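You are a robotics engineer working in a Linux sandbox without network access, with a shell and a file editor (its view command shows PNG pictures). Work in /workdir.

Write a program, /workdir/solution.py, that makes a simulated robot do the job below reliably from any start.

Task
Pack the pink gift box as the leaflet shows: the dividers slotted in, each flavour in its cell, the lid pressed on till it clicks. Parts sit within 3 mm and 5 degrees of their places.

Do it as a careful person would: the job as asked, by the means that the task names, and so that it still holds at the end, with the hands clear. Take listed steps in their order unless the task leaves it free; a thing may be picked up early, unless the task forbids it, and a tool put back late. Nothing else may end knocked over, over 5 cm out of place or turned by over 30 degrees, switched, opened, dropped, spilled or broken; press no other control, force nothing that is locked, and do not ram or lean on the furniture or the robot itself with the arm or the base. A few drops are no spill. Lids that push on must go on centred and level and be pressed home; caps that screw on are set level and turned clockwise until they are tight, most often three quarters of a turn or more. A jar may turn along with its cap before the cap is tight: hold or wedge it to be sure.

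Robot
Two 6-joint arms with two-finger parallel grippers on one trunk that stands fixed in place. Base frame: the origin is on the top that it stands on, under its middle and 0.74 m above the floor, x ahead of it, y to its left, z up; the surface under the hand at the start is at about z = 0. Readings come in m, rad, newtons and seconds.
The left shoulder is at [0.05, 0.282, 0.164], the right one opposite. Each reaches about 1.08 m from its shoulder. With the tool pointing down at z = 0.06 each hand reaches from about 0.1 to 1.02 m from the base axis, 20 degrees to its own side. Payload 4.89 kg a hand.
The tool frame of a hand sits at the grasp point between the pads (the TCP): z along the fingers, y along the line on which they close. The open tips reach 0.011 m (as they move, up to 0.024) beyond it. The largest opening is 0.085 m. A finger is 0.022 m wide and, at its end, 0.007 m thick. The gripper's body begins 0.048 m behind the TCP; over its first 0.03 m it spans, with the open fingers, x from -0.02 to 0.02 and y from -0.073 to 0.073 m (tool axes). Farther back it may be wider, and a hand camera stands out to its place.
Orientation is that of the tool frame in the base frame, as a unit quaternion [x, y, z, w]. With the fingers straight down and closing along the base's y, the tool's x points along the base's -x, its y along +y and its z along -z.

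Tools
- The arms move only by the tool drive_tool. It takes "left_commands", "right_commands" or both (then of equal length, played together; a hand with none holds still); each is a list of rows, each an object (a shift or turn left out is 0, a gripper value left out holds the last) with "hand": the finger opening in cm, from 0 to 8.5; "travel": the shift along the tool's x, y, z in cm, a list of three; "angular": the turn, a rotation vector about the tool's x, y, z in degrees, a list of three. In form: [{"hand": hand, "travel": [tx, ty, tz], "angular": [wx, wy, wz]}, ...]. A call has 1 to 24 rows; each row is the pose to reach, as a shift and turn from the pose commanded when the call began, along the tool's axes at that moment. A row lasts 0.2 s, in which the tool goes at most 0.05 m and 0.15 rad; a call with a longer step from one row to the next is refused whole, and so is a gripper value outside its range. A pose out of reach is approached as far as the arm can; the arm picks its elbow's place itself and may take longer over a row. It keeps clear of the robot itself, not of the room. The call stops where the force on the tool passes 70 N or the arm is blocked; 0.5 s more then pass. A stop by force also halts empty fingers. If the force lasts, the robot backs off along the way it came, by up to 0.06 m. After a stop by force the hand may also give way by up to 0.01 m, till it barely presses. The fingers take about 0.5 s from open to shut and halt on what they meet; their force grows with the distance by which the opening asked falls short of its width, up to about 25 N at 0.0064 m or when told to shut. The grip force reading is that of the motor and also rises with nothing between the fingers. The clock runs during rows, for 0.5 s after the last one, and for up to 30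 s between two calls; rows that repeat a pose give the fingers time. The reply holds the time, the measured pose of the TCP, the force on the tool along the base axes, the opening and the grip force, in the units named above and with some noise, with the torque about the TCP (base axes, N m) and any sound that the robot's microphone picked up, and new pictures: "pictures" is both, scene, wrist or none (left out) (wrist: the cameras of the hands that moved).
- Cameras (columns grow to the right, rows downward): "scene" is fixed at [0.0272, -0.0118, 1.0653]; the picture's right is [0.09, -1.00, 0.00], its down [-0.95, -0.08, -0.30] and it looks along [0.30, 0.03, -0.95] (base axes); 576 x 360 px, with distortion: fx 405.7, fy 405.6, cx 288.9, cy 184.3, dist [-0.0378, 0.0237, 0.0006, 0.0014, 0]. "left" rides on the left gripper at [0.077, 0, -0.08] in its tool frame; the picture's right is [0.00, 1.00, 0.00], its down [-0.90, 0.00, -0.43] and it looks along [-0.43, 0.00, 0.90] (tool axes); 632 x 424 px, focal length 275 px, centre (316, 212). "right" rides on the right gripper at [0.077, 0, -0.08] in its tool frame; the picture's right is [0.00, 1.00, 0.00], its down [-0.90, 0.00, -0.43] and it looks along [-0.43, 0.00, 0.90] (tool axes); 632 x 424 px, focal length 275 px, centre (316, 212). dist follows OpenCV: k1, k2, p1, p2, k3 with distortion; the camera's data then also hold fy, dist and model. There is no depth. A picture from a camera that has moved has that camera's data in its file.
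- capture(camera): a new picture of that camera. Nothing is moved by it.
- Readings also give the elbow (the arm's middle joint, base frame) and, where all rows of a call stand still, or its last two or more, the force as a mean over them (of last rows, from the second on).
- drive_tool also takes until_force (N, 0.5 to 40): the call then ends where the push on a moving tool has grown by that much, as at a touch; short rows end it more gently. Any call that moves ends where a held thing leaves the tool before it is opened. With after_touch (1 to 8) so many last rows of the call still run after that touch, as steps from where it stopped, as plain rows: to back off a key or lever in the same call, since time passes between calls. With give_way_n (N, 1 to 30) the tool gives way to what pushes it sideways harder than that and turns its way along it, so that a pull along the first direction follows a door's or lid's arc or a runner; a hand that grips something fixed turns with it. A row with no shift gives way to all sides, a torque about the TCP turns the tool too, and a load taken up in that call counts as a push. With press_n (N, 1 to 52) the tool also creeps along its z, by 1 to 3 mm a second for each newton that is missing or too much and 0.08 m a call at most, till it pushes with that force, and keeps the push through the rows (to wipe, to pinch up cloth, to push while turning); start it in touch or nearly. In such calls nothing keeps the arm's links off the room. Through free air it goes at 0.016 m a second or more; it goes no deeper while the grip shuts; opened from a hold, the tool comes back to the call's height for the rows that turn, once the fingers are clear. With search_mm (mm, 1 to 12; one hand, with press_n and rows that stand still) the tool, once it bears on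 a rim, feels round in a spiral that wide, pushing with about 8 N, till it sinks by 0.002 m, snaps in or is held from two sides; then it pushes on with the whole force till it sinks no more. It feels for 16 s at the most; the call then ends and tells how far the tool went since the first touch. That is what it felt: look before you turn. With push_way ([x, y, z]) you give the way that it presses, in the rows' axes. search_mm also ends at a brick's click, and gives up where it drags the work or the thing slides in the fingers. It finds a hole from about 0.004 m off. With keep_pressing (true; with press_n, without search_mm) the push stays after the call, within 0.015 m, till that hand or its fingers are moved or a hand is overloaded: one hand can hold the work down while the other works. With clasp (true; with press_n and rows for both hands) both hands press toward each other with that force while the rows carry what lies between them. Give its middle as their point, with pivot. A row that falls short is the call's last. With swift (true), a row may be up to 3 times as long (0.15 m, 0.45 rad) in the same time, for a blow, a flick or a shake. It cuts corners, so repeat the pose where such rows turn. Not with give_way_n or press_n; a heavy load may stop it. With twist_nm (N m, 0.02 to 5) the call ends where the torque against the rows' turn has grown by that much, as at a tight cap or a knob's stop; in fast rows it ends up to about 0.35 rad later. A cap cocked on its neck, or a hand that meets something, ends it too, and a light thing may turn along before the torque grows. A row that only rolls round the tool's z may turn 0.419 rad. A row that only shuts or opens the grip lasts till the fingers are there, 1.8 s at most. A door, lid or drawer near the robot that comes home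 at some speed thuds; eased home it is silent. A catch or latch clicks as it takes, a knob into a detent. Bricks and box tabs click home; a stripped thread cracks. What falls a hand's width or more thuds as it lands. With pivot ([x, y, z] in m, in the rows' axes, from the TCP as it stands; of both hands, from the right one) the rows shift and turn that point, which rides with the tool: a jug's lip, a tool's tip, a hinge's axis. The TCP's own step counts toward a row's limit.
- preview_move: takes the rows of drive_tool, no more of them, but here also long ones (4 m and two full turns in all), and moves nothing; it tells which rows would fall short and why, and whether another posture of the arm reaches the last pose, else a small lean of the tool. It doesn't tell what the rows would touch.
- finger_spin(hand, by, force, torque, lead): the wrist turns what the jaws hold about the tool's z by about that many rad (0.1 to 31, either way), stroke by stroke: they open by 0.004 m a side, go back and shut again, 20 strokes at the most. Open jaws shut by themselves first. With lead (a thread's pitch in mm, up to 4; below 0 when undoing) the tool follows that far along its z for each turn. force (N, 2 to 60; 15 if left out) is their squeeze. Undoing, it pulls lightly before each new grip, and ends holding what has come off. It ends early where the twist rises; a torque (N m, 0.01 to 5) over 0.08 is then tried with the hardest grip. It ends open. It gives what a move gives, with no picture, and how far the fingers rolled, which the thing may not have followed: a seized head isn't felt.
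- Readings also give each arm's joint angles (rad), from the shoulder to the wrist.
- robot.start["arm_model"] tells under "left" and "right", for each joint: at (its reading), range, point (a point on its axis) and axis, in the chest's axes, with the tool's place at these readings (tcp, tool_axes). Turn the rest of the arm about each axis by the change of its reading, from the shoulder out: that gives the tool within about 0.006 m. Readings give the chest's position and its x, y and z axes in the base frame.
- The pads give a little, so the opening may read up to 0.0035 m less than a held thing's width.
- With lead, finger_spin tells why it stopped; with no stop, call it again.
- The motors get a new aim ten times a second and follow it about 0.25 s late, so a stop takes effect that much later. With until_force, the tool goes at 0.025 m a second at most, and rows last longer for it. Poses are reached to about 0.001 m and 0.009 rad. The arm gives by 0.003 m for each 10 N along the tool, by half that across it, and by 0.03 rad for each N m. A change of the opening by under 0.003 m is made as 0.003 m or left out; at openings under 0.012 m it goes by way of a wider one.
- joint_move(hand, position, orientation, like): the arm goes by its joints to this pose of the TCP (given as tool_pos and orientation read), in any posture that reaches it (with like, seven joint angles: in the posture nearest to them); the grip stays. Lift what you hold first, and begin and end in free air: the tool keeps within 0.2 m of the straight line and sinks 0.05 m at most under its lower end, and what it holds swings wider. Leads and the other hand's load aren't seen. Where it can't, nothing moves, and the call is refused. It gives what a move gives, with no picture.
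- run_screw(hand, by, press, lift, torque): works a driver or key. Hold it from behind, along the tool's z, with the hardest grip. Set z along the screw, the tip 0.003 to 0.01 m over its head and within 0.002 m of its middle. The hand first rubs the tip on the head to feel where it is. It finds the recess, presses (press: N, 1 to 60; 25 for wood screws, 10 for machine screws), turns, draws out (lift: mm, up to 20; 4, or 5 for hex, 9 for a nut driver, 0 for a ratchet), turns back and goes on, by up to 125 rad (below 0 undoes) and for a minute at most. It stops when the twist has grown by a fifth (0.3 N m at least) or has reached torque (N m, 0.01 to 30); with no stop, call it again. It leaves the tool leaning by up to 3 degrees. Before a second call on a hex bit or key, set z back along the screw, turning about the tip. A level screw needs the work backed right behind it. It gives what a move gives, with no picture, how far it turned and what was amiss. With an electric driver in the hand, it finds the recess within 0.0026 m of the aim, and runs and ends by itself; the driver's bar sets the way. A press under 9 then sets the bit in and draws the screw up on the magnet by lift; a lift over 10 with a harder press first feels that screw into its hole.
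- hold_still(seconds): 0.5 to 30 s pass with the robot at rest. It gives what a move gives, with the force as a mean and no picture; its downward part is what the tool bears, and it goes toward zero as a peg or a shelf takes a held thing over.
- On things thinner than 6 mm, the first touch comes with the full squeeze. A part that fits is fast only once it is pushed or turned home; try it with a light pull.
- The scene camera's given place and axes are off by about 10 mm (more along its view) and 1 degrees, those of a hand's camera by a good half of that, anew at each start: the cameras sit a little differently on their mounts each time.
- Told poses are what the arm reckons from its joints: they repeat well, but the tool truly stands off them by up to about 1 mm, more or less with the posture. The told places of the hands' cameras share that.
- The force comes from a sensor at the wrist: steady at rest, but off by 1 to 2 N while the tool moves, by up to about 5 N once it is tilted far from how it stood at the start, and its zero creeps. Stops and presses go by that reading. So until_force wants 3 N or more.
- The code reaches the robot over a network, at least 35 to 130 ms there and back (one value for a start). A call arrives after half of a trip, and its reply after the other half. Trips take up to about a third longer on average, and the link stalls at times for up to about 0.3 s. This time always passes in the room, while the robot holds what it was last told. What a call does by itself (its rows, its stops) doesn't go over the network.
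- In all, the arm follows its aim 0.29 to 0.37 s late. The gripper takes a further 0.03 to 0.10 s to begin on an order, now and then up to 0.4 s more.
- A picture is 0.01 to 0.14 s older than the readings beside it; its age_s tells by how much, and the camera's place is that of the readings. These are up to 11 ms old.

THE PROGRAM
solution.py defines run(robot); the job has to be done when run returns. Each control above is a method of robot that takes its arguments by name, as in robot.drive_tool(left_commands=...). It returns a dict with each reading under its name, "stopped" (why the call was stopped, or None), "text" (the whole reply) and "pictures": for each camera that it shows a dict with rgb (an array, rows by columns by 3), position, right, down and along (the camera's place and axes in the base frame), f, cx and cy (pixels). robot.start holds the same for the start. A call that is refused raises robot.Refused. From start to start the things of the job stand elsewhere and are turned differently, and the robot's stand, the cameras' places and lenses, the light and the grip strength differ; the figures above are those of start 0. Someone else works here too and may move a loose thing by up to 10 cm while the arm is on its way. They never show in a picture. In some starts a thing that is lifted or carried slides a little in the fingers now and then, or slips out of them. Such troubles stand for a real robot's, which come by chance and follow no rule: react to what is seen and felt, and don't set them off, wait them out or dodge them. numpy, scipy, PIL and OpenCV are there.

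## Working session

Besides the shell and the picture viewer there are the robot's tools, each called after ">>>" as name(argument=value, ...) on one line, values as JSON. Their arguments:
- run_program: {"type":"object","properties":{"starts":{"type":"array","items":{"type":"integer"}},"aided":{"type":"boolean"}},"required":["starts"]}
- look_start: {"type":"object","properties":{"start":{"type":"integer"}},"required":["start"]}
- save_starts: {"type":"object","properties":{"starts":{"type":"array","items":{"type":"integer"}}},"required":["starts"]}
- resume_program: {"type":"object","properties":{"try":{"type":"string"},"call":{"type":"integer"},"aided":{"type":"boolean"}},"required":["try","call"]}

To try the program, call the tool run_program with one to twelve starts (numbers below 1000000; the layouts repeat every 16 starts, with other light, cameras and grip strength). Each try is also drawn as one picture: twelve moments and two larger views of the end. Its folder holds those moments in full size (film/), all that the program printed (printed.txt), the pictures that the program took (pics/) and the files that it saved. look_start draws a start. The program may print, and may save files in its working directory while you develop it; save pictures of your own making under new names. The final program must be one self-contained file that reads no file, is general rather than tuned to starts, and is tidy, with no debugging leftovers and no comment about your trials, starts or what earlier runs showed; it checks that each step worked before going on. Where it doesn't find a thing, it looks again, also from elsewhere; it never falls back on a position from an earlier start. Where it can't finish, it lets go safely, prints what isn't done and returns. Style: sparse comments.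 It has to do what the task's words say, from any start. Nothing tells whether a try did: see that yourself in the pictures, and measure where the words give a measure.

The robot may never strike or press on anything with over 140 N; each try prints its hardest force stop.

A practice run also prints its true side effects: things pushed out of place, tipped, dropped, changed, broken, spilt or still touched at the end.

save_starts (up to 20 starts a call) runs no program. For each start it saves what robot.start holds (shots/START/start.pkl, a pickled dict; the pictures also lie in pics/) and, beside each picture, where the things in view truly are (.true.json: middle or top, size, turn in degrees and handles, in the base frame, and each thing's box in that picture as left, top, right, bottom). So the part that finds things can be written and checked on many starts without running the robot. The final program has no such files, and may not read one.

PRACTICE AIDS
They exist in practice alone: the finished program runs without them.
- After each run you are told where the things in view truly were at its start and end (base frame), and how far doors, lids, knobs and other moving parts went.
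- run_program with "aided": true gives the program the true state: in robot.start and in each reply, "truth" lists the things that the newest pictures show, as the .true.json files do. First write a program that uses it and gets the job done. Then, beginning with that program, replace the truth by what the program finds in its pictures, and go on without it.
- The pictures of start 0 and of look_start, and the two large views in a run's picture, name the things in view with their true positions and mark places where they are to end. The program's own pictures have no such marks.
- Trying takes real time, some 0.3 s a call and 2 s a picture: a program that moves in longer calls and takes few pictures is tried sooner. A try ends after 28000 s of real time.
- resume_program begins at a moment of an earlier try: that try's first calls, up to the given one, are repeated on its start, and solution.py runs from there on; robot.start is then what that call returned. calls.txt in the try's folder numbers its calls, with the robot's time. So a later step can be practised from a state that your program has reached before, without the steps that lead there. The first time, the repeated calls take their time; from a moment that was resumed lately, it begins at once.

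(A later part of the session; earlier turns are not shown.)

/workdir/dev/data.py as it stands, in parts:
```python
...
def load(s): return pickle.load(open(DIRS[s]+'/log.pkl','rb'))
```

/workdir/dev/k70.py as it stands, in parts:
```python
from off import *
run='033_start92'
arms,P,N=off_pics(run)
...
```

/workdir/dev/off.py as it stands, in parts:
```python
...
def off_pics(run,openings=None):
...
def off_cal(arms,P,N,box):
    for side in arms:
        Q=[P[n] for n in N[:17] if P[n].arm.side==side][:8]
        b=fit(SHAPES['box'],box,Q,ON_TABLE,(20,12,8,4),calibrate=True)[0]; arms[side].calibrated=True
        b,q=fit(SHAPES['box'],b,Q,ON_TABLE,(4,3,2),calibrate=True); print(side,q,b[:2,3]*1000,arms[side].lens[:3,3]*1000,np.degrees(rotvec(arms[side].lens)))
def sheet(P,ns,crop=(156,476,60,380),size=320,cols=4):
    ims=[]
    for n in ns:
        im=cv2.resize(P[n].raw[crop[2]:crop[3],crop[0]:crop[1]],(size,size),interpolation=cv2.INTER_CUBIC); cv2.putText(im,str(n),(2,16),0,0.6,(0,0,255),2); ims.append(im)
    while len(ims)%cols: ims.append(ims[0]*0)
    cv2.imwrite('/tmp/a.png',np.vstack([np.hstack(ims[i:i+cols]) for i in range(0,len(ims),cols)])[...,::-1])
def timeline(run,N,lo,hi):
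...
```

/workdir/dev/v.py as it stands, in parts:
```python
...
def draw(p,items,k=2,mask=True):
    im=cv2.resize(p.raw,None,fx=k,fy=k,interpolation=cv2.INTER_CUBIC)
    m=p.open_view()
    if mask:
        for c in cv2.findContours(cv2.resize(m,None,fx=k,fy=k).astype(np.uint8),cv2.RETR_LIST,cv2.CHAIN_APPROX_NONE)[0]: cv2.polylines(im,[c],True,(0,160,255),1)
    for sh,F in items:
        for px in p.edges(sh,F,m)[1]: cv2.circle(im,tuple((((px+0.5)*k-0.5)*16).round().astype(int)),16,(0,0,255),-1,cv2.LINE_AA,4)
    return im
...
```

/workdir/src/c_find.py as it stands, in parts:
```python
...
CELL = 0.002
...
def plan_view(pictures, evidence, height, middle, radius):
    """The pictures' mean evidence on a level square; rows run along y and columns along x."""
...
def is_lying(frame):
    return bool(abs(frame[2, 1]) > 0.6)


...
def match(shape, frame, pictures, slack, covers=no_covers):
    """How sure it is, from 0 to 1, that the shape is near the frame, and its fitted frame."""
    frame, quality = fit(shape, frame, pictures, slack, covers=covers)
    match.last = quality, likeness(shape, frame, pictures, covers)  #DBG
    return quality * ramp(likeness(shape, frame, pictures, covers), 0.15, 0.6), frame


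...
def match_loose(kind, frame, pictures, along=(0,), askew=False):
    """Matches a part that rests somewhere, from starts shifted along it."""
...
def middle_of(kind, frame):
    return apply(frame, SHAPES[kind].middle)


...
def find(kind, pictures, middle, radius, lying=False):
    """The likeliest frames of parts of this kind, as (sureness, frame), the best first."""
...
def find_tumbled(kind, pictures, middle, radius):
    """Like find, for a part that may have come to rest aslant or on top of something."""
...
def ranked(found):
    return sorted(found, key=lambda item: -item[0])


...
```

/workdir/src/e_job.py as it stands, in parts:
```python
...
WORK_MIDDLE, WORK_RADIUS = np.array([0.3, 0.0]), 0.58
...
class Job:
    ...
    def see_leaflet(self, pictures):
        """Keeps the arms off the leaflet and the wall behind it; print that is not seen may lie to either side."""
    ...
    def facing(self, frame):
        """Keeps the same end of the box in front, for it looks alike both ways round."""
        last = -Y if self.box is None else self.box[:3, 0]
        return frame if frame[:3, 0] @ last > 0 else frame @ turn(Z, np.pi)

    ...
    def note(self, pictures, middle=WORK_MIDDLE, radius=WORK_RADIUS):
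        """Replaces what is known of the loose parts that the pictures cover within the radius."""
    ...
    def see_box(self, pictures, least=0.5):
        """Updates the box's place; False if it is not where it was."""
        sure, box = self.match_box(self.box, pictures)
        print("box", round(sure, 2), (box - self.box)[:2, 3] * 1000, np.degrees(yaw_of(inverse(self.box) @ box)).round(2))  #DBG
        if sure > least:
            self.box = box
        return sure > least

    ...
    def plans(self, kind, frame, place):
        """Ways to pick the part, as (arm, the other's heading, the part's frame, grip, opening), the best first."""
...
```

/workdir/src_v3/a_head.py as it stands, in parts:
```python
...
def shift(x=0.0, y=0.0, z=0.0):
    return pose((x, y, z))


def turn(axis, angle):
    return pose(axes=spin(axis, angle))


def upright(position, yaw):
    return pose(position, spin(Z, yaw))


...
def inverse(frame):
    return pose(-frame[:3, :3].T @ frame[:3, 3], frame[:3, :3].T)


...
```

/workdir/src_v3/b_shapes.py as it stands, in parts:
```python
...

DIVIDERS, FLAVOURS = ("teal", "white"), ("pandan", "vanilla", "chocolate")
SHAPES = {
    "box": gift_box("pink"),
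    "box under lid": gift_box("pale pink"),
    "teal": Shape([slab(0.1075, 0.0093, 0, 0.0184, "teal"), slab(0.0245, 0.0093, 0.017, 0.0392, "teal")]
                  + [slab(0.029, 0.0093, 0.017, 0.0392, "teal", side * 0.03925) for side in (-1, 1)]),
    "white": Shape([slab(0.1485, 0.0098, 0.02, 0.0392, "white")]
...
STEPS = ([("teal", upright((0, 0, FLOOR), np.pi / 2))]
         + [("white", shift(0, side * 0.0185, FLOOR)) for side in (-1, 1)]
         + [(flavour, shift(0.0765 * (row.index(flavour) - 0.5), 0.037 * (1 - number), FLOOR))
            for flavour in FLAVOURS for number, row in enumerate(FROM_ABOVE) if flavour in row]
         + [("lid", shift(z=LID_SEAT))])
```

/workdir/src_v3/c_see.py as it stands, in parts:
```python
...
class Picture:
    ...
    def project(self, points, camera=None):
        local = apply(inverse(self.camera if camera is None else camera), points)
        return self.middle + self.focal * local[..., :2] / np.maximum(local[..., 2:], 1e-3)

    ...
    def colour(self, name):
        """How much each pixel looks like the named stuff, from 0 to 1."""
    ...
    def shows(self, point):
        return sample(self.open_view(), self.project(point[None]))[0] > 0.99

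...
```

View /tmp/a.png

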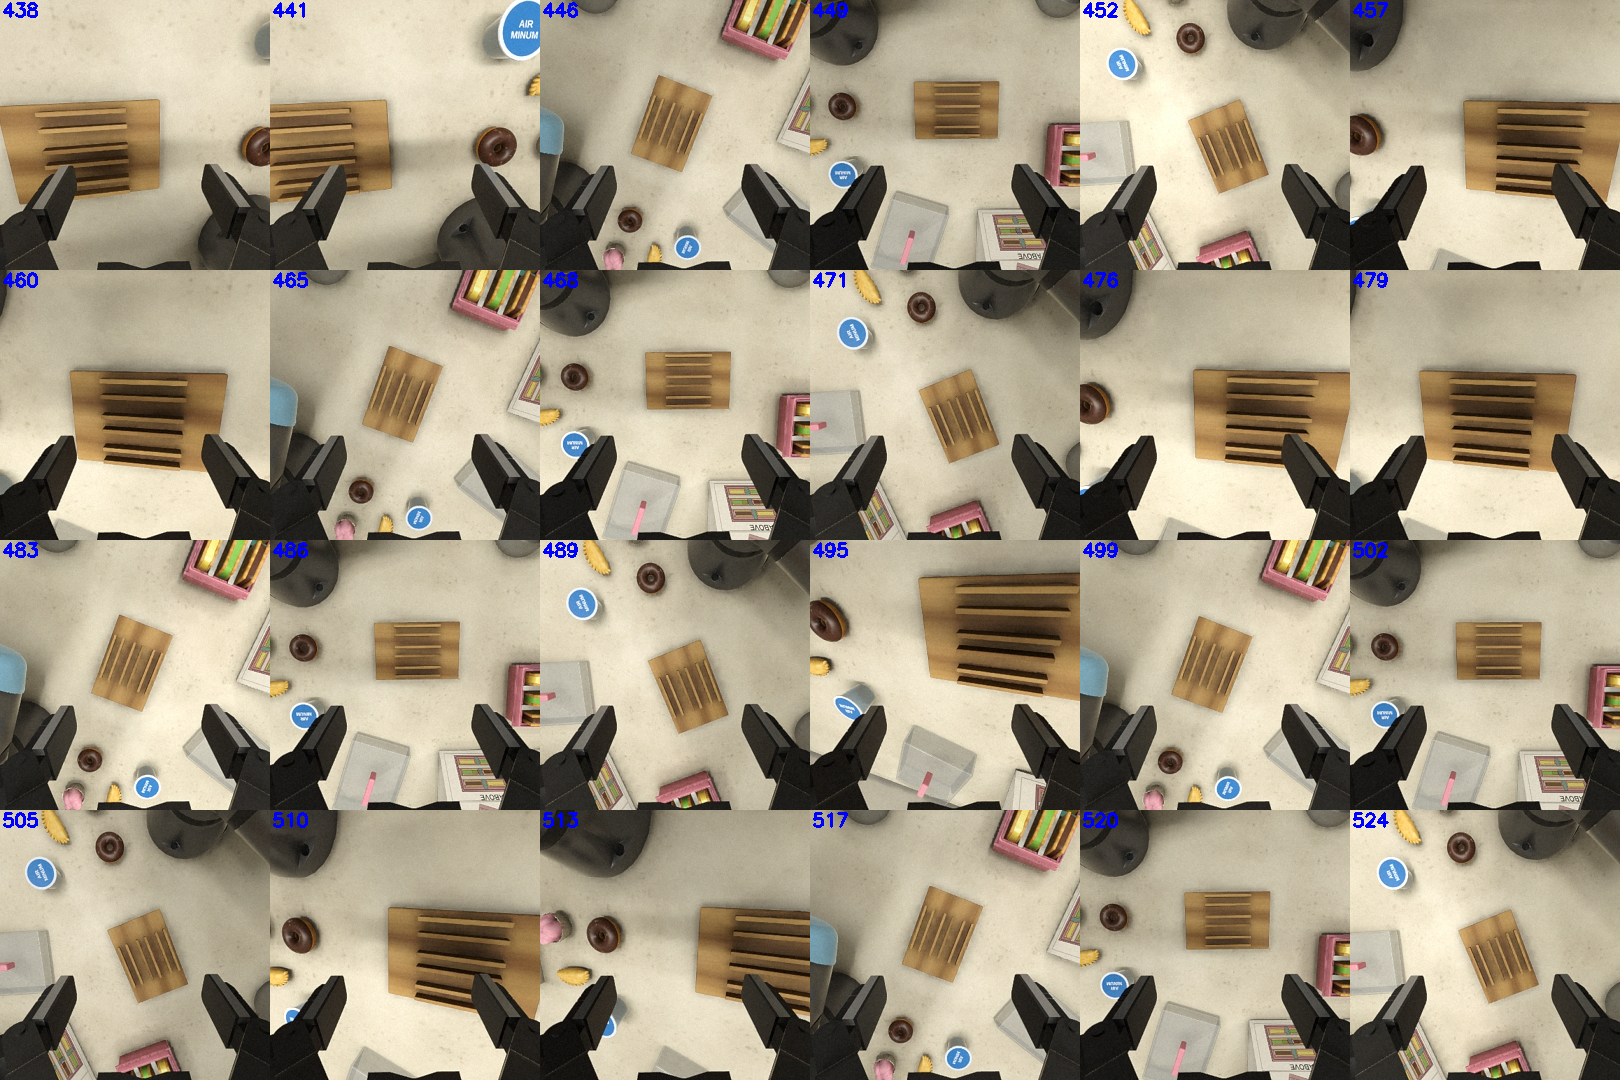

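```bash
cd /workdir/dev && cat > k71.py <<'EOF'
from off import *
class FakeRobot:
    class Refused(Exception): pass
    def __init__(s,start): s.start=start
run='033_start92'
arms,P,N=off_pics(run)
off_cal(arms,P,N,upright((0.316,0.074,0),np.pi/2))
Q=[P[n] for n in N[:16]]; ov=Q[:4]+Q[8:12]
for kind in FLAVOURS:
    print(kind,[(round(float(s),2),(f[:3,3]*1000).round().tolist()) for s,f in find(kind,ov,WORK_MIDDLE,WORK_RADIUS)])
fr=upright((0.16,0.323,0.008),np.radians(-75))
for n in N[:16]:
    p=P[n]
    if p.shows(fr[:3,3]+(0,0,0.05)):
        s,f=match_loose('chocolate',fr,[p]); print(n,p.arm.side,round(float(s),2),match.last)
print(match_loose('chocolate',fr,ov),match.last)
sv=[P[n] for n in (405,408,411)]
for nm,found in(('up',find('chocolate',sv,WORK_MIDDLE,WORK_RADIUS)),('ly',find('chocolate',sv,WORK_MIDDLE,WORK_RADIUS,True)),('tu',find_tumbled('chocolate',sv,WORK_MIDDLE,WORK_RADIUS))):
    print(nm,[(round(float(s),2),(f[:3,3]*1000).round().tolist(),is_lying(f)) for s,f in found if s>0.1])
ns=N[:4]+N[8:12]+[365,369,395,398,405,408,411,417,421,426]
sheet(P,ns,crop=(0,632,0,424),size=300,cols=6)
ims=[cv2.putText(cv2.resize(P[n].raw,(316,212),interpolation=cv2.INTER_AREA),str(n),(2,16),0,0.6,(0,0,255),2) for n in ns+ns[-2:]]
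cv2.imwrite('/tmp/a.png',np.vstack([np.hstack(ims[i:i+5]) for i in range(0,20,5)])[...,::-1])
EOF
python k71.py
```

```text
left 0.9947557520338216 [317.66  74.42] [ 5.23 -1.6   1.68] [-0.04  0.72 -0.4 ]
right 0.9849870458769976 [314.87  73.65] [-2.29  4.29 -2.37] [ 0.58 -0.03  0.59]
pandan [(0.61, [217.0, 338.0, 8.0]), (0.45, [243.0, 243.0, 10.0]), (0.0, [549.0, 256.0, 9.0]), (0.0, [460.0, -82.0, 12.0])]
vanilla [(0.67, [272.0, 354.0, 6.0]), (0.56, [298.0, 260.0, 8.0]), (0.1, [466.0, 61.0, 4.0]), (0.02, [466.0, -70.0, 8.0]), (0.0, [534.0, 55.0, 4.0])]
chocolate [(0.53, [185.0, 230.0, 8.0]), (0.19, [161.0, 323.0, 8.0]), (0.0, [67.0, -480.0, 8.0]), (0.0, [447.0, 68.0, 6.0]), (0.0, [480.0, -78.0, 2.0]), (0.0, [524.0, 216.0, 8.0]), (0.0, [237.0, -472.0, 8.0])]
12 left 0.65 (0.9405279563292587, np.float32(0.4600874))
19 left 0.77 (0.8626532010424771, np.float32(0.55370605))
48 right 0.0 (0.291474404401361, np.float32(0.14833398))
51 right 0.03 (0.5201758908281313, np.float32(0.18016048))
(np.float32(0.19425419), array([[ 0.26,  0.97,  0.  ,  0.16],
       [-0.97,  0.26, -0.  ,  0.32],
       [-0.  , -0.  ,  1.  ,  0.01],
       [ 0.  ,  0.  ,  0.  ,  1.  ]])) (0.4895730590465956, np.float32(0.32855228))
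up []
ly [(0.21, [142.0, 316.0, 10.0], True), (0.16, [235.0, -115.0, 10.0], True), (0.13, [177.0, 218.0, 11.0], True), (0.12, [171.0, -235.0, 10.0], True), (0.12, [221.0, -112.0, 10.0], True)]
tu [(0.54, [193.0, -282.0, 19.0], True), (0.41, [199.0, -169.0, 9.0], True), (0.24, [292.0, -479.0, 30.0], True)]
```

View /tmp/a.png

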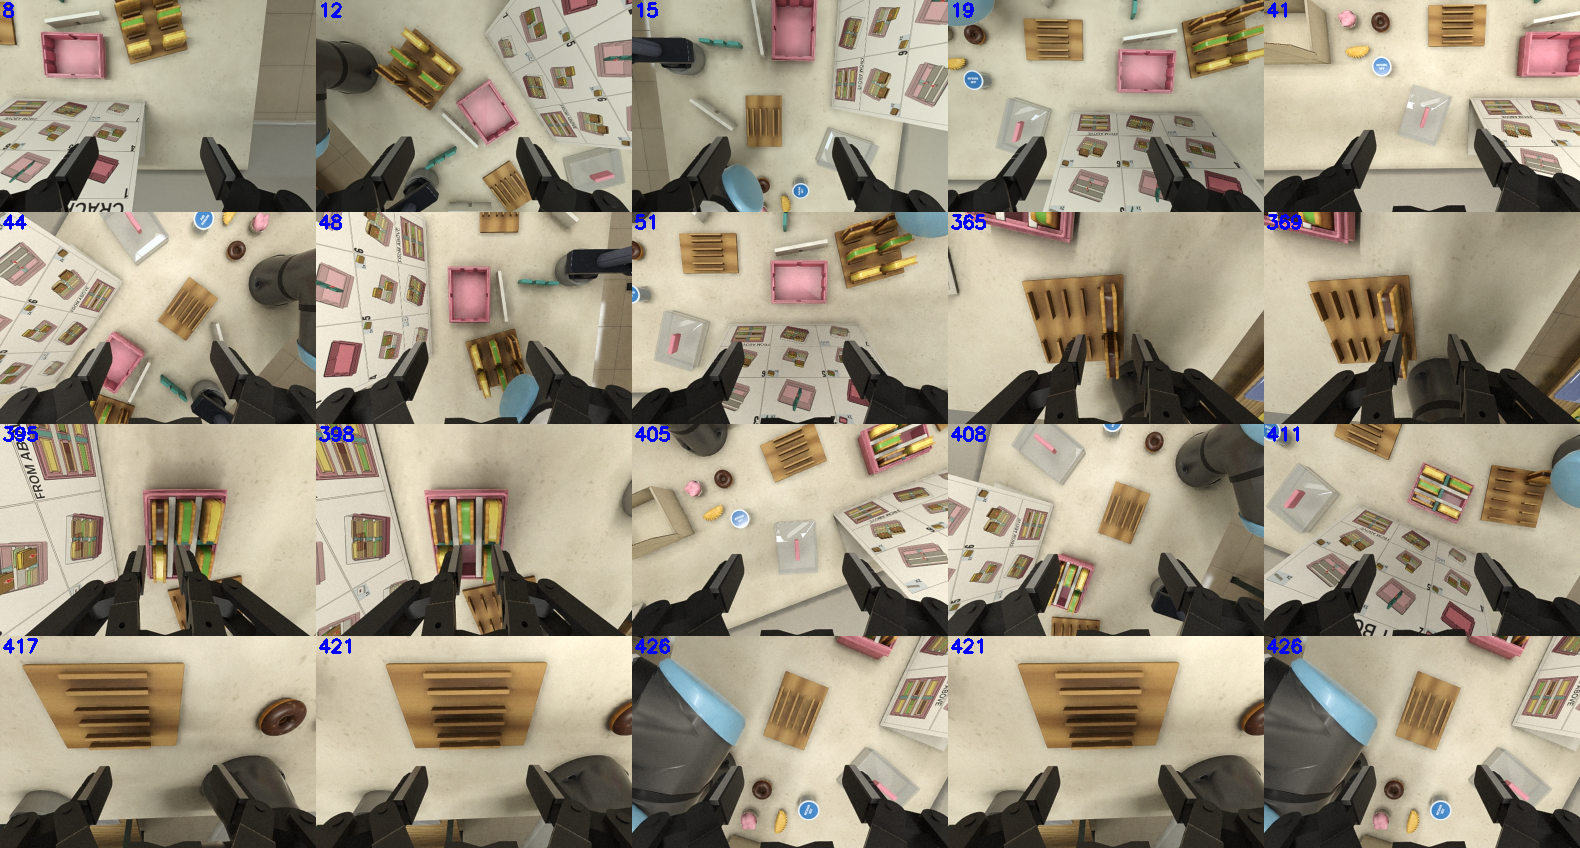

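```bash
cd /workdir/dev && cat > k72.py <<'EOF'
from off import *
run='033_start95'
arms,P,N=off_pics(run)
print(len(N))
timeline(run,N,N[32],N[-1])
ns=N[33:63]
ims=[cv2.putText(cv2.resize(P[n].raw,(316,212),interpolation=cv2.INTER_AREA),str(n),(2,16),0,0.6,(0,0,255),2) for n in ns]
cv2.imwrite('/tmp/a.png',np.vstack([np.hstack(ims[i:i+5]) for i in range(0,30,5)])[...,::-1])
EOF
python k72.py
```

```text
125
[205/173] 1.4 [209/176] 2.0 2.4 [214/181] 1.4 [217/184] 1.7 4.5 1.6 1.4 1.4 2.5 1.6 5.0 [229/195] 2.8 [232/198] 2.8 [236/201] 9.5 2.6 [241/206] 1.4 [244/209] 5.5 4.4 2.1 1.4 1.4 2.2 [254/218] 5.1 [257/221] 2.8 [261/224] 2.8 [264/227] 1.6 [268/231] 1.1 1.6 3.9 5.0 2.2 1.4 1.4 1.4 1.8 1.2 [283/245] 1.4 [286/248] 6.1 4.4 1.4 1.4 1.4 1.6 [296/257] 2.9 [298/259] 1.5 1.2 5.0 [303/264] 2.8 [306/267] 2.8 [310/270] 1.6 [314/274] 1.1 1.8 3.8 5.1 2.5 1.4 1.4 1.5 1.8 1.2 [329/288] 1.4 [332/291] 5.4 4.5 1.4 1.4 1.4 1.8 [341/300] 1.2 [345/304] 2.9 [348/306] 1.5 1.2 4.9 [353/311] 2.8 [356/314] 2.8 [359/317] 2.4 [363/321] 1.2 1.8 3.9 5.0 2.5 1.4 1.4 1.4 1.7 1.2 [378/335] 1.4 [381/338] 5.4 4.4 1.5 1.4 1.4 1.8 [391/347] 2.8 [393/349] 1.4 1.2 4.7 [398/354] 2.9 [401/357] 2.9 [404/360] 1.6 [408/364] 1.2 2.0 3.8 5.0 2.8 1.4 1.4 1.4 1.8 1.2 [423/378] 1.4 [426/381] 5.7 4.4 1.4 1.4 1.5 2.0 [436/390] 1.3 [440/394] 1.2 [444/398] 1.2 [448/402] 2.9 [450/404] 1.4 1.3 4.4 [455/409] 2.8 [458/412] 2.8 [461/415] 1.8 [466/419] 1.1 2.2 3.9 5.0 2.5 1.4 1.4 1.4 1.7 1.2 [480/433] 1.4 [483/436] 5.3 4.4 1.4 1.4 1.4 2.2 [493/445] 1.2 [497/449] 1.2 [501/453] 1.2 [505/457] 3.0 [507/459] 1.5 1.2 4.0 [512/464] 2.8 [515/467] 2.8 [518/470] 2.0 [522/474] 1.2 2.4 3.8 5.0 2.3 1.5 1.4 1.4 1.7 1.2 [537/488] 1.4 [540/491] 5.1 4.4 1.4 1.4 1.5 2.4 [550/500] 1.2 2.5 3.8 5.0 2.3 1.4 1.4 1.4 1.8 1.2 [564/514] 1.4 [567/517]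 5.0 4.5 1.4 1.4 1.4 2.4 [577/526] 1.2 [581/530] 2.8 [583/532] 1.4 1.2 3.8 [588/537] 2.9 [591/540] 2.8 [594/543] 2.2 [598/547] 1.1 2.6 3.8 5.0 1.3 1.4 1.4 1.4 1.7 1.2 [613/561] 1.4 [616/564] 5.5 4.4 1.4 1.4 1.4 2.7 [625/573] 1.2 2.6 3.8 5.0 2.8 1.4 1.4 1.4 1.7 1.2 [640/587] 1.4 [643/590] 5.7 4.4 1.4 1.4 1.5 2.6 [652/599] 3.1 [654/601] 1.5 1.2 3.6 [659/606] 2.8 [662/609] 2.8 [665/612] 2.2 [669/616] 1.2 2.8 3.8 5.0 2.3 1.4 1.4 1.4 1.7 1.2 [684/630] 1.4 [687/633] 5.1 4.4 1.4 1.4 1.4 2.8 [696/642] 3.6 [699/645] 2.8 [702/648] 2.8 [706/651] 2.2 1.6 3.6 [712/657] 2.8 [715/660] 2.8 [718/663] 4.6 4.8
```

View /tmp/a.png

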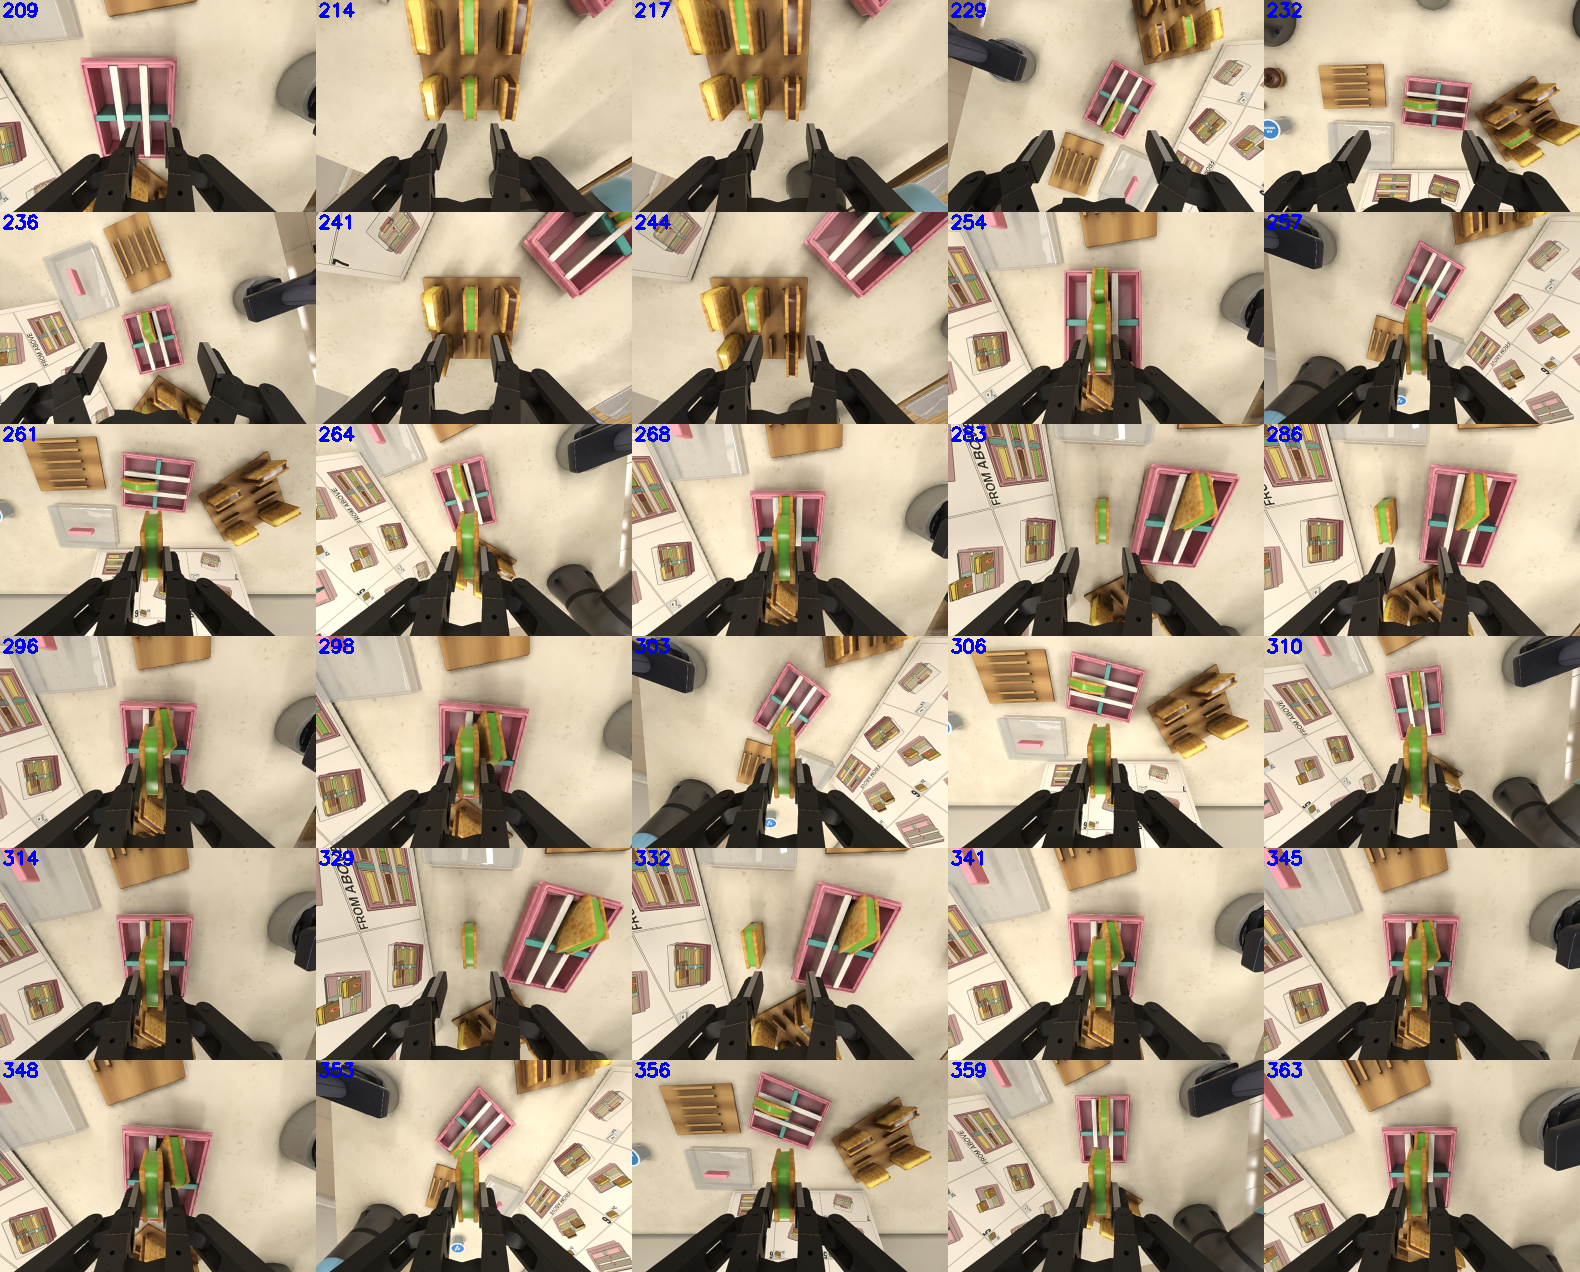

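```bash
cd /workdir/dev && cat > k73.py <<'EOF'
from off import *
class FakeRobot:
    class Refused(Exception): pass
    def __init__(s,start): s.start=start
start=pickle.load(open('/workdir/shots/15/start.pkl','rb'))
run='033_start95'
arms,P,N=off_pics(run)
off_cal(arms,P,N,upright((0.281,0.006,0),np.radians(83)))
Q=[P[n] for n in N[:16]]; ov=Q[:4]+Q[8:12]
job=Job(FakeRobot(start)); job.see_leaflet(ov); job.box=job.facing(upright((0.281,0.006,0),np.radians(83)))
job.packed={i:s for i,s in enumerate(STEPS[:3])}; job.kind='pandan'; job.upset=True
sv=[P[n] for n in (229,232,236)]
print(job.see_box(sv),STEPS[3][1][:3,3])
pt=(job.box@STEPS[3][1])[:3,3]
def show(nm,found):
    print(nm,[(round(float(s),2),(middle_of('pandan',inverse(job.box)@f)*1000).round().tolist(),np.degrees(Rotation.from_matrix((inverse(job.box)@f)[:3,:3]).as_euler('ZYX')).round().tolist()) for s,f in found if s>0.1])
show('up',find('pandan',sv,pt[:2],0.2)); show('ly',find('pandan',sv,pt[:2],0.2,True)); t=find_tumbled('pandan',sv,pt[:2],0.2); show('tu',t)
sh=SHAPES['pandan']; found=[]
for pitch in np.arange(-0.785,0.78,0.196):
    z=0.004+0.0294*(abs(np.sin(pitch))+abs(np.cos(pitch)))
    for dz in (0,0.01):
        st=job.box@shift(*STEPS[3][1][:2,3],z+dz)@turn(Y,pitch)@shift(*-sh.middle)
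        s,f=match_loose('pandan',st,sv,askew=True); found.append((s,f)); print(round(pitch,2),dz,np.round(match.last,2),end=' '); show('',[(s,f)])
best=ranked(found)[0][1]
cv2.imwrite('/tmp/a.png',np.hstack([draw(p,[(sh,best)],k=4)[int(c[1])*4-200:int(c[1])*4+200,int(c[0])*4-200:int(c[0])*4+200] for p in sv for c in [p.project(middle_of('pandan',best))]])[...,::-1])
job.bare=np.ones((581,581),np.float32)
print(len(job.plans('pandan',best,STEPS[3][1])))
EOF
python k73.py
```

```text
left 0.9893816746392754 [280.83   6.76] [  6.31   2.25 -11.71] [ 0.31 -0.37  0.11]
right 0.9972385211138359 [282.55   5.76] [ -0.33   1.1  -15.42] [-0.28 -0.27 -0.48]
leaflet [476.26  29.01   0.  ] 0.225 (222, np.int64(132), 332)
box 0.97 [0.15 0.4 ] 0.31
True [0.04 0.   0.  ]
up [(0.59, [31.0, 4.0, 38.0], [-173.0, 0.0, -0.0])]
ly [(0.43, [-150.0, 16.0, 10.0], [41.0, 0.0, 90.0]), (0.17, [150.0, 4.0, 10.0], [-39.0, 0.0, 90.0]), (0.15, [160.0, -59.0, 10.0], [-123.0, -0.0, 90.0])]
tu [(0.84, [38.0, 2.0, 52.0], [-179.0, -41.0, -0.0]), (0.7, [161.0, 1.0, 18.0], [98.0, -9.0, -97.0]), (0.59, [-151.0, 19.0, 20.0], [-138.0, -5.0, -106.0]), (0.41, [-175.0, 52.0, 60.0], [-139.0, -5.0, 9.0]), (0.4, [-188.0, 60.0, 18.0], [132.0, 10.0, 95.0])]
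-0.78 0 [0.7 0.7]  [(0.7, [38.0, -0.0, 57.0], [4.0, -43.0, -4.0])]
-0.78 0.01 [0.7 0.7]  [(0.7, [38.0, -0.0, 58.0], [4.0, -43.0, -4.0])]
-0.59 0 [0.68 0.7 ]  [(0.68, [38.0, -0.0, 58.0], [3.0, -40.0, -4.0])]
-0.59 0.01 [0.68 0.7 ]  [(0.68, [38.0, -0.0, 59.0], [3.0, -40.0, -4.0])]
-0.39 0 [0.64 0.68]  [(0.64, [39.0, -0.0, 60.0], [4.0, -35.0, -4.0])]
-0.39 0.01 [0.63 0.68]  [(0.63, [39.0, -1.0, 61.0], [4.0, -35.0, -4.0])]
-0.2 0 [0.53 0.63]  [(0.53, [41.0, -1.0, 58.0], [-0.0, -8.0, -4.0])]
-0.2 0.01 [0.54 0.63]  [(0.54, [41.0, -0.0, 55.0], [1.0, -13.0, -4.0])]
-0.0 0 [0.52 0.65]  [(0.52, [42.0, -0.0, 51.0], [-0.0, 1.0, -4.0])]
-0.0 0.01 [0.55 0.63]  [(0.55, [36.0, -0.0, 53.0], [1.0, 9.0, -4.0])]
0.2 0 [0.55 0.63]  [(0.55, [34.0, -0.0, 56.0], [1.0, 23.0, -4.0])]
0.2 0.01 [0.54 0.61]  [(0.54, [34.0, -1.0, 58.0], [1.0, 16.0, -4.0])]
0.39 0 [0.64 0.65]  [(0.64, [35.0, -0.0, 55.0], [1.0, 35.0, -4.0])]
0.39 0.01 [0.65 0.65]  [(0.65, [35.0, -0.0, 57.0], [1.0, 36.0, -4.0])]
0.59 0 [0.67 0.68]  [(0.67, [37.0, 0.0, 55.0], [-0.0, 39.0, -4.0])]
0.59 0.01 [0.68 0.69]  [(0.68, [37.0, 0.0, 56.0], [-0.0, 41.0, -4.0])]
96
```

View /tmp/a.png

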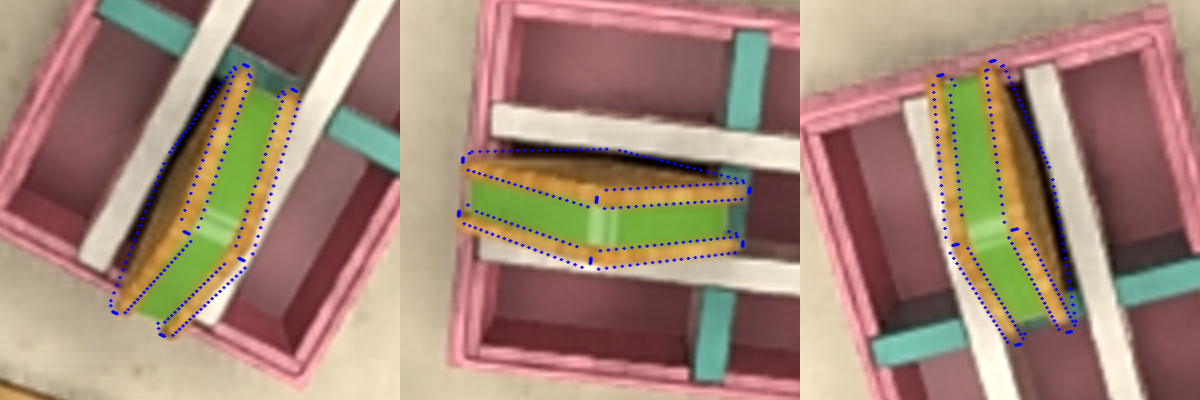

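```bash
cd /workdir && sed -n 120,216p src/c_see.py; cat dev/drop2.py
```

```text
    def faces(self, shape, frame, mask):
        """Pixels that the shape should fill, with the stuff at each."""
        outline = self.project(apply(frame, shape.corners))
        low, high = np.maximum(outline.min(0), 0), np.minimum(outline.max(0), mask.shape[::-1])
        pixels = low + np.random.default_rng(0).random((700, 2)) * np.maximum(high - low, 0)
        eye, rays = apply(inverse(frame), self.camera[:3, 3]), self.rays(pixels) @ frame[:3, :3]
        hit, _, far = shape.cast(eye, rays)
        keep = (hit >= 0) & (eye[2] + np.minimum(far, 9) * rays[:, 2] > shape.hidden) & (sample(mask, pixels) > 0.99)
        return pixels[keep], shape.stuff[hit[keep]]

    def snap_to_edges(self, shape, frame, mask, reach):
        """For each visible edge point: where the picture shows it along its normal, and how clearly."""
        points, pixels, normals, stuff, on_top = self.edges(shape, frame, mask)
        if not len(points):
            return points, pixels, normals, np.zeros(0)
        offsets = np.arange(-reach - 2.5, reach + 2.6, 0.5)
        lines = pixels[:, None] + offsets[:, None] * normals[:, None]
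        sideways = (normals @ [[0, 1], [-1, 0]])[:, None]
        profile = np.mean([sample(self.rgb, lines + step * sideways) for step in (-2, -1, 0, 1, 2)], 0)
        change = profile[:, 6:-4] - profile[:, 4:-6]
        slope = norm(change)
        fits = sample(mask, lines)[:, 10:] * sample(mask, lines)[:, :-10]
        for name in set(stuff):
            mine = stuff == name
            if name in EDGE_TINTS:
                slope[mine] = np.maximum(-change[mine] @ EDGE_TINTS[name], 0)
            like = sample(self.colour(name), lines[mine])
            inside, outside = np.maximum(like[:, :-10], like[:, 2:-8]), np.minimum(like[:, 10:], like[:, 8:-2])
            top, darker = on_top[mine, None], change[mine][..., 2 if name == "white" else 0] < 0
            by_colour = ramp(inside - outside, 0, 0.6)
            if name == "white":
                fits[mine] *= inside * np.where(top & ~darker, 0.25, 1)
            elif name == "biscuit":
                fits[mine] *= np.maximum(by_colour, 0.8 * inside * (top & darker))
            else:
                fits[mine] *= by_colour
        merit = fits * slope / (slope + np.where(stuff == "white", 0.02, 0.06)[:, None])
        at = np.argmax(merit * (1 - 0.3 * (offsets[5:-5] / reach) ** 2), 1)
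        rows = np.arange(len(at))
        clear = merit[rows, at]
        for _ in range(3):
            at = np.clip(at, 1, slope.shape[1] - 2)
            at = at - 1 + np.argmax([slope[rows, at - 1], slope[rows, at], slope[rows, at + 1]], 0)
        clear *= (at > 0) & (at < slope.shape[1] - 1)
        at = np.clip(at, 1, slope.shape[1] - 2)
        before, peak, after = (slope[rows, at + step] for step in (-1, 0, 1))
        fine = np.clip(0.5 * (after - before) / np.maximum(2 * peak - before - after, 1e-6), -1, 1)
        return points, pixels + (offsets[5:-5][at] + 0.5 * fine)[:, None] * normals, normals, clear


def nudge(change):
    return pose(change[:3], Rotation.from_rotvec(change[3:6]).as_matrix())


def no_covers(picture):
    return ()


def fit(shape, frame, pictures, slack, reaches=(8, 5, 3, 2), covers=no_covers, calibrate=False):
    """Moves the frame till the shape's edges lie on those in the pictures.

    slack holds the expected error along and about the frame's axes; covers gives what hides the shape in a
    picture. With calibrate the camera's mount is solved too. Returns the frame and the share of visible edge
    points that were found where they belong.
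    """
    spread = np.r_[slack, np.array([0.006, 0.006, 0.012, 0.01, 0.01, 0.01]) * calibrate]
    free = np.flatnonzero(spread)
    change, start, arm = np.zeros(12), frame, pictures[0].arm
    lens = arm.lens
    masks = [picture.open_view(covers(picture)) for picture in pictures]
    for reach in reaches:
        found = [picture.snap_to_edges(shape, frame, mask, reach) for picture, mask in zip(pictures, masks)]
        clear = np.concatenate([edge[3] for edge in found])
        if len(clear) < min(12, len(free)):
            return start, 0.0

        def misses(trial):
            moved, bent = start @ nudge(trial), lens @ nudge(trial[6:])
            return np.concatenate([
                np.sum((picture.project(apply(moved, points), picture.told @ bent if calibrate else None)
                        - pixels) * normals, 1) for picture, (points, pixels, normals, _) in zip(pictures, found)])

        miss = misses(change)
        slopes = np.stack([(misses(change + 1e-5 * np.eye(12)[i]) - miss) / 1e-5 for i in free], 1)
        step = np.zeros(len(free))
        for scale in (reach, reach / 2, reach / 3, reach / 4, reach / 4):
            weights = clear ** 2 / (1 + ((miss + slopes @ step) / scale) ** 2) ** 2
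            step = -np.linalg.solve(slopes.T * weights @ slopes + np.diag(spread[free] ** -2.0),
                                    slopes.T @ (weights * miss) + change[free] / spread[free] ** 2)
        change[free] += step
        frame = start @ nudge(change)
        if calibrate:
            arm.lens = lens @ nudge(change[6:])
    fit.last = (found, miss + slopes @ step, clear, slopes, weights)  #DBG
    return frame, float(np.mean(ramp(clear, 0.15, 0.45) * ramp(np.abs(miss + slopes @ step), 1.6, 0.8)))



_fetch, DROPPED = Job.fetch, set()
def fetch(self, kind, place):
    _fetch(self, kind, place)
    step = len(self.packed)
    if step in DROPPED or step not in DROP_STEPS: return
    DROPPED.add(step)
    rng = np.random.default_rng(int(self.box[0, 3] * 1e3) + step)
    arm = self.arm
    far = rng.choice([0.006, 0.015, 0.025]); a = rng.uniform(0, 7)
    goal = shift(far * np.cos(a), far * np.sin(a), -0.015) @ arm.aim @ nudge(np.r_[0, 0, 0, rng.normal(0, 1, 3) * (0.04, 0.04, 0.03 + 5 * far)])
    self.try_go(arm, goal)
    arm.load = NO_LOAD
    arm.set_grip(0.085)
    raise Trouble("DROPPED")
Job.fetch = fetch
DROP_STEPS = range(10)
```

```bash
cd /workdir/dev && cat > k74.py <<'EOF'
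from off import *
class FakeRobot:
    class Refused(Exception): pass
    def __init__(s,start): s.start=start
start=pickle.load(open('/workdir/shots/15/start.pkl','rb'))
run='033_start95'
arms,P,N=off_pics(run)
off_cal(arms,P,N,upright((0.281,0.006,0),np.radians(83)))
Q=[P[n] for n in N[:16]]; ov=Q[:4]+Q[8:12]
job=Job(FakeRobot(start)); job.see_leaflet(ov); job.box=job.facing(upright((0.281,0.006,0),np.radians(83)))
job.note(ov)
bare = plan_view(ov, lambda picture: picture.colour("white"), 0.0, WORK_MIDDLE, WORK_RADIUS) > 0.4
job.bare = (ndimage.distance_transform_edt(bare) - ndimage.distance_transform_edt(~bare)).astype(np.float32) * CELL
job.packed={i:s for i,s in enumerate(STEPS[:3])}; job.kind='pandan'; job.upset=True
job.loose['teal']=[]; job.loose['white']=[]; job.loose['pandan']=[x for x in job.loose['pandan'] if x[1][1,3]<0.24]
sv=[P[n] for n in (229,232,236)]
job.see_box(sv)
import copy as cp
keep=cp.deepcopy(job.loose)
for d in ((0,0),(0.0007,0.0003),(-0.0005,0.0008),(0.001,-0.001)):
    job.loose=cp.deepcopy(keep); print('--')
    pt=(job.box@STEPS[3][1])[:3,3]
    job.note(sv,pt[:2]+d,0.2)
    s,f=job.loose['pandan'][0]
    pl=job.plans('pandan',f,STEPS[3][1]); print(len(pl),np.degrees(Rotation.from_matrix((inverse(job.box)@f)[:3,:3]).as_euler('ZYX')).round(),[(p[0].side,p[1],p[3].cost) for p in pl[:3]])
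EOF
python k74.py; sed -n 190,207p ../runs/033_start95/calls.txt | tr '\n' ';'
```

```text
left 0.9893816746392754 [280.83   6.76] [  6.31   2.25 -11.71] [ 0.31 -0.37  0.11]
right 0.9972385211138359 [282.55   5.76] [ -0.33   1.1  -15.42] [-0.28 -0.27 -0.48]
leaflet [476.26  29.01   0.  ] 0.225 (222, np.int64(132), 332)
noted teal [(np.float32(0.69), [0.142, -0.056, 0.001], '')]
noted white [(np.float32(0.78), [0.077, -0.238, 0.001], ''), (np.float32(0.76), [0.278, -0.21, 0.004], '')]
noted lid [(np.float32(0.62), [0.395, -0.189, 0.0], '')]
noted pandan [(np.float32(0.84), [0.305, 0.278, 0.008], ''), (np.float32(0.8), [0.359, 0.199, 0.009], '')]
noted vanilla [(np.float32(0.9), [0.352, 0.31, 0.008], ''), (np.float32(0.77), [0.406, 0.231, 0.008], '')]
noted chocolate [(np.float32(0.83), [0.256, 0.245, 0.009], ''), (np.float32(0.82), [0.311, 0.166, 0.009], '')]
box 0.97 [0.15 0.4 ] 0.31
--
noted lid [(np.float32(0.98), [0.392, -0.189, 0.0], '')]
noted pandan [(np.float32(0.84), [0.281, -0.012, 0.029], ''), (np.float32(0.8), [0.359, 0.199, 0.009], ''), (0.5, [0.263, -0.184, 0.021], 'lying'), (np.float32(0.41), [0.347, 0.173, 0.03], '')]
noted vanilla [(np.float32(0.9), [0.352, 0.31, 0.008], ''), (np.float32(0.77), [0.406, 0.231, 0.008], '')]
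noted chocolate [(np.float32(0.83), [0.256, 0.245, 0.009], ''), (np.float32(0.82), [0.311, 0.166, 0.009], '')]
96 [-179.  -41.   -0.] [('right', 0.9, 0.0), ('right', 2.65, 0.0), ('right', 0.9, 0.0)]
--
noted lid [(np.float32(0.99), [0.392, -0.189, 0.0], '')]
noted pandan [(np.float32(0.84), [0.281, -0.012, 0.029], ''), (np.float32(0.8), [0.359, 0.199, 0.009], ''), (0.5, [0.263, -0.184, 0.021], 'lying'), (np.float32(0.41), [0.347, 0.173, 0.03], '')]
noted vanilla [(np.float32(0.9), [0.352, 0.31, 0.008], ''), (np.float32(0.77), [0.406, 0.231, 0.008], '')]
noted chocolate [(np.float32(0.83), [0.256, 0.245, 0.009], ''), (np.float32(0.82), [0.311, 0.166, 0.009], '')]
96 [-179.  -41.   -0.] [('right', 0.9, 0.0), ('right', 2.65, 0.0), ('right', 0.9, 0.0)]
--
noted lid [(np.float32(0.98), [0.392, -0.189, 0.0], '')]
noted pandan [(np.float32(0.8), [0.359, 0.199, 0.009], ''), (np.float32(0.7), [0.263, -0.184, 0.021], 'lying'), (0.5, [0.277, -0.01, 0.035], ''), (np.float32(0.41), [0.347, 0.173, 0.031], '')]
noted vanilla [(np.float32(0.9), [0.352, 0.31, 0.008], ''), (np.float32(0.77), [0.406, 0.231, 0.008], '')]
noted chocolate [(np.float32(0.83), [0.256, 0.245, 0.009], ''), (np.float32(0.82), [0.311, 0.166, 0.009], '')]
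78 [-139.    0.   -0.] [('right', 0.9, 0.0), ('right', 0.9, 0.0), ('right', 2.65, 0.0)]
--
noted lid [(np.float32(0.98), [0.392, -0.189, 0.0], '')]
noted pandan [(np.float32(0.8), [0.359, 0.199, 0.009], ''), (np.float32(0.7), [0.263, -0.184, 0.021], 'lying'), (0.5, [0.273, -0.052, 0.036], ''), (np.float32(0.47), [0.259, -0.203, 0.049], 'lying')]
noted vanilla [(np.float32(0.9), [0.352, 0.31, 0.008], ''), (np.float32(0.77), [0.406, 0.231, 0.008], '')]
noted chocolate [(np.float32(0.83), [0.256, 0.245, 0.009], ''), (np.float32(0.82), [0.311, 0.166, 0.009], '')]
78 [-139.    0.   -0.] [('right', 0.9, 0.0), ('right', 0.9, 0.0), ('right', 2.65, 0.0)]
190 307.4 s preview_move;191 309.9 s drive_tool;192 311.5 s drive_tool;193 311.7 s preview_move;194 316.7 s drive_tool;195 316.8 s capture;196 317.0 s preview_move;197 319.8 s drive_tool;198 319.9 s capture;199 320.1 s preview_move;200 322.9 s drive_tool;201 323.0 s capture;202 332.5 s drive_tool;203 332.7 s preview_move;204 335.3 s drive_tool;205 335.4 s preview_move;206 335.5 s capture;207 335.7 s preview_move;
```

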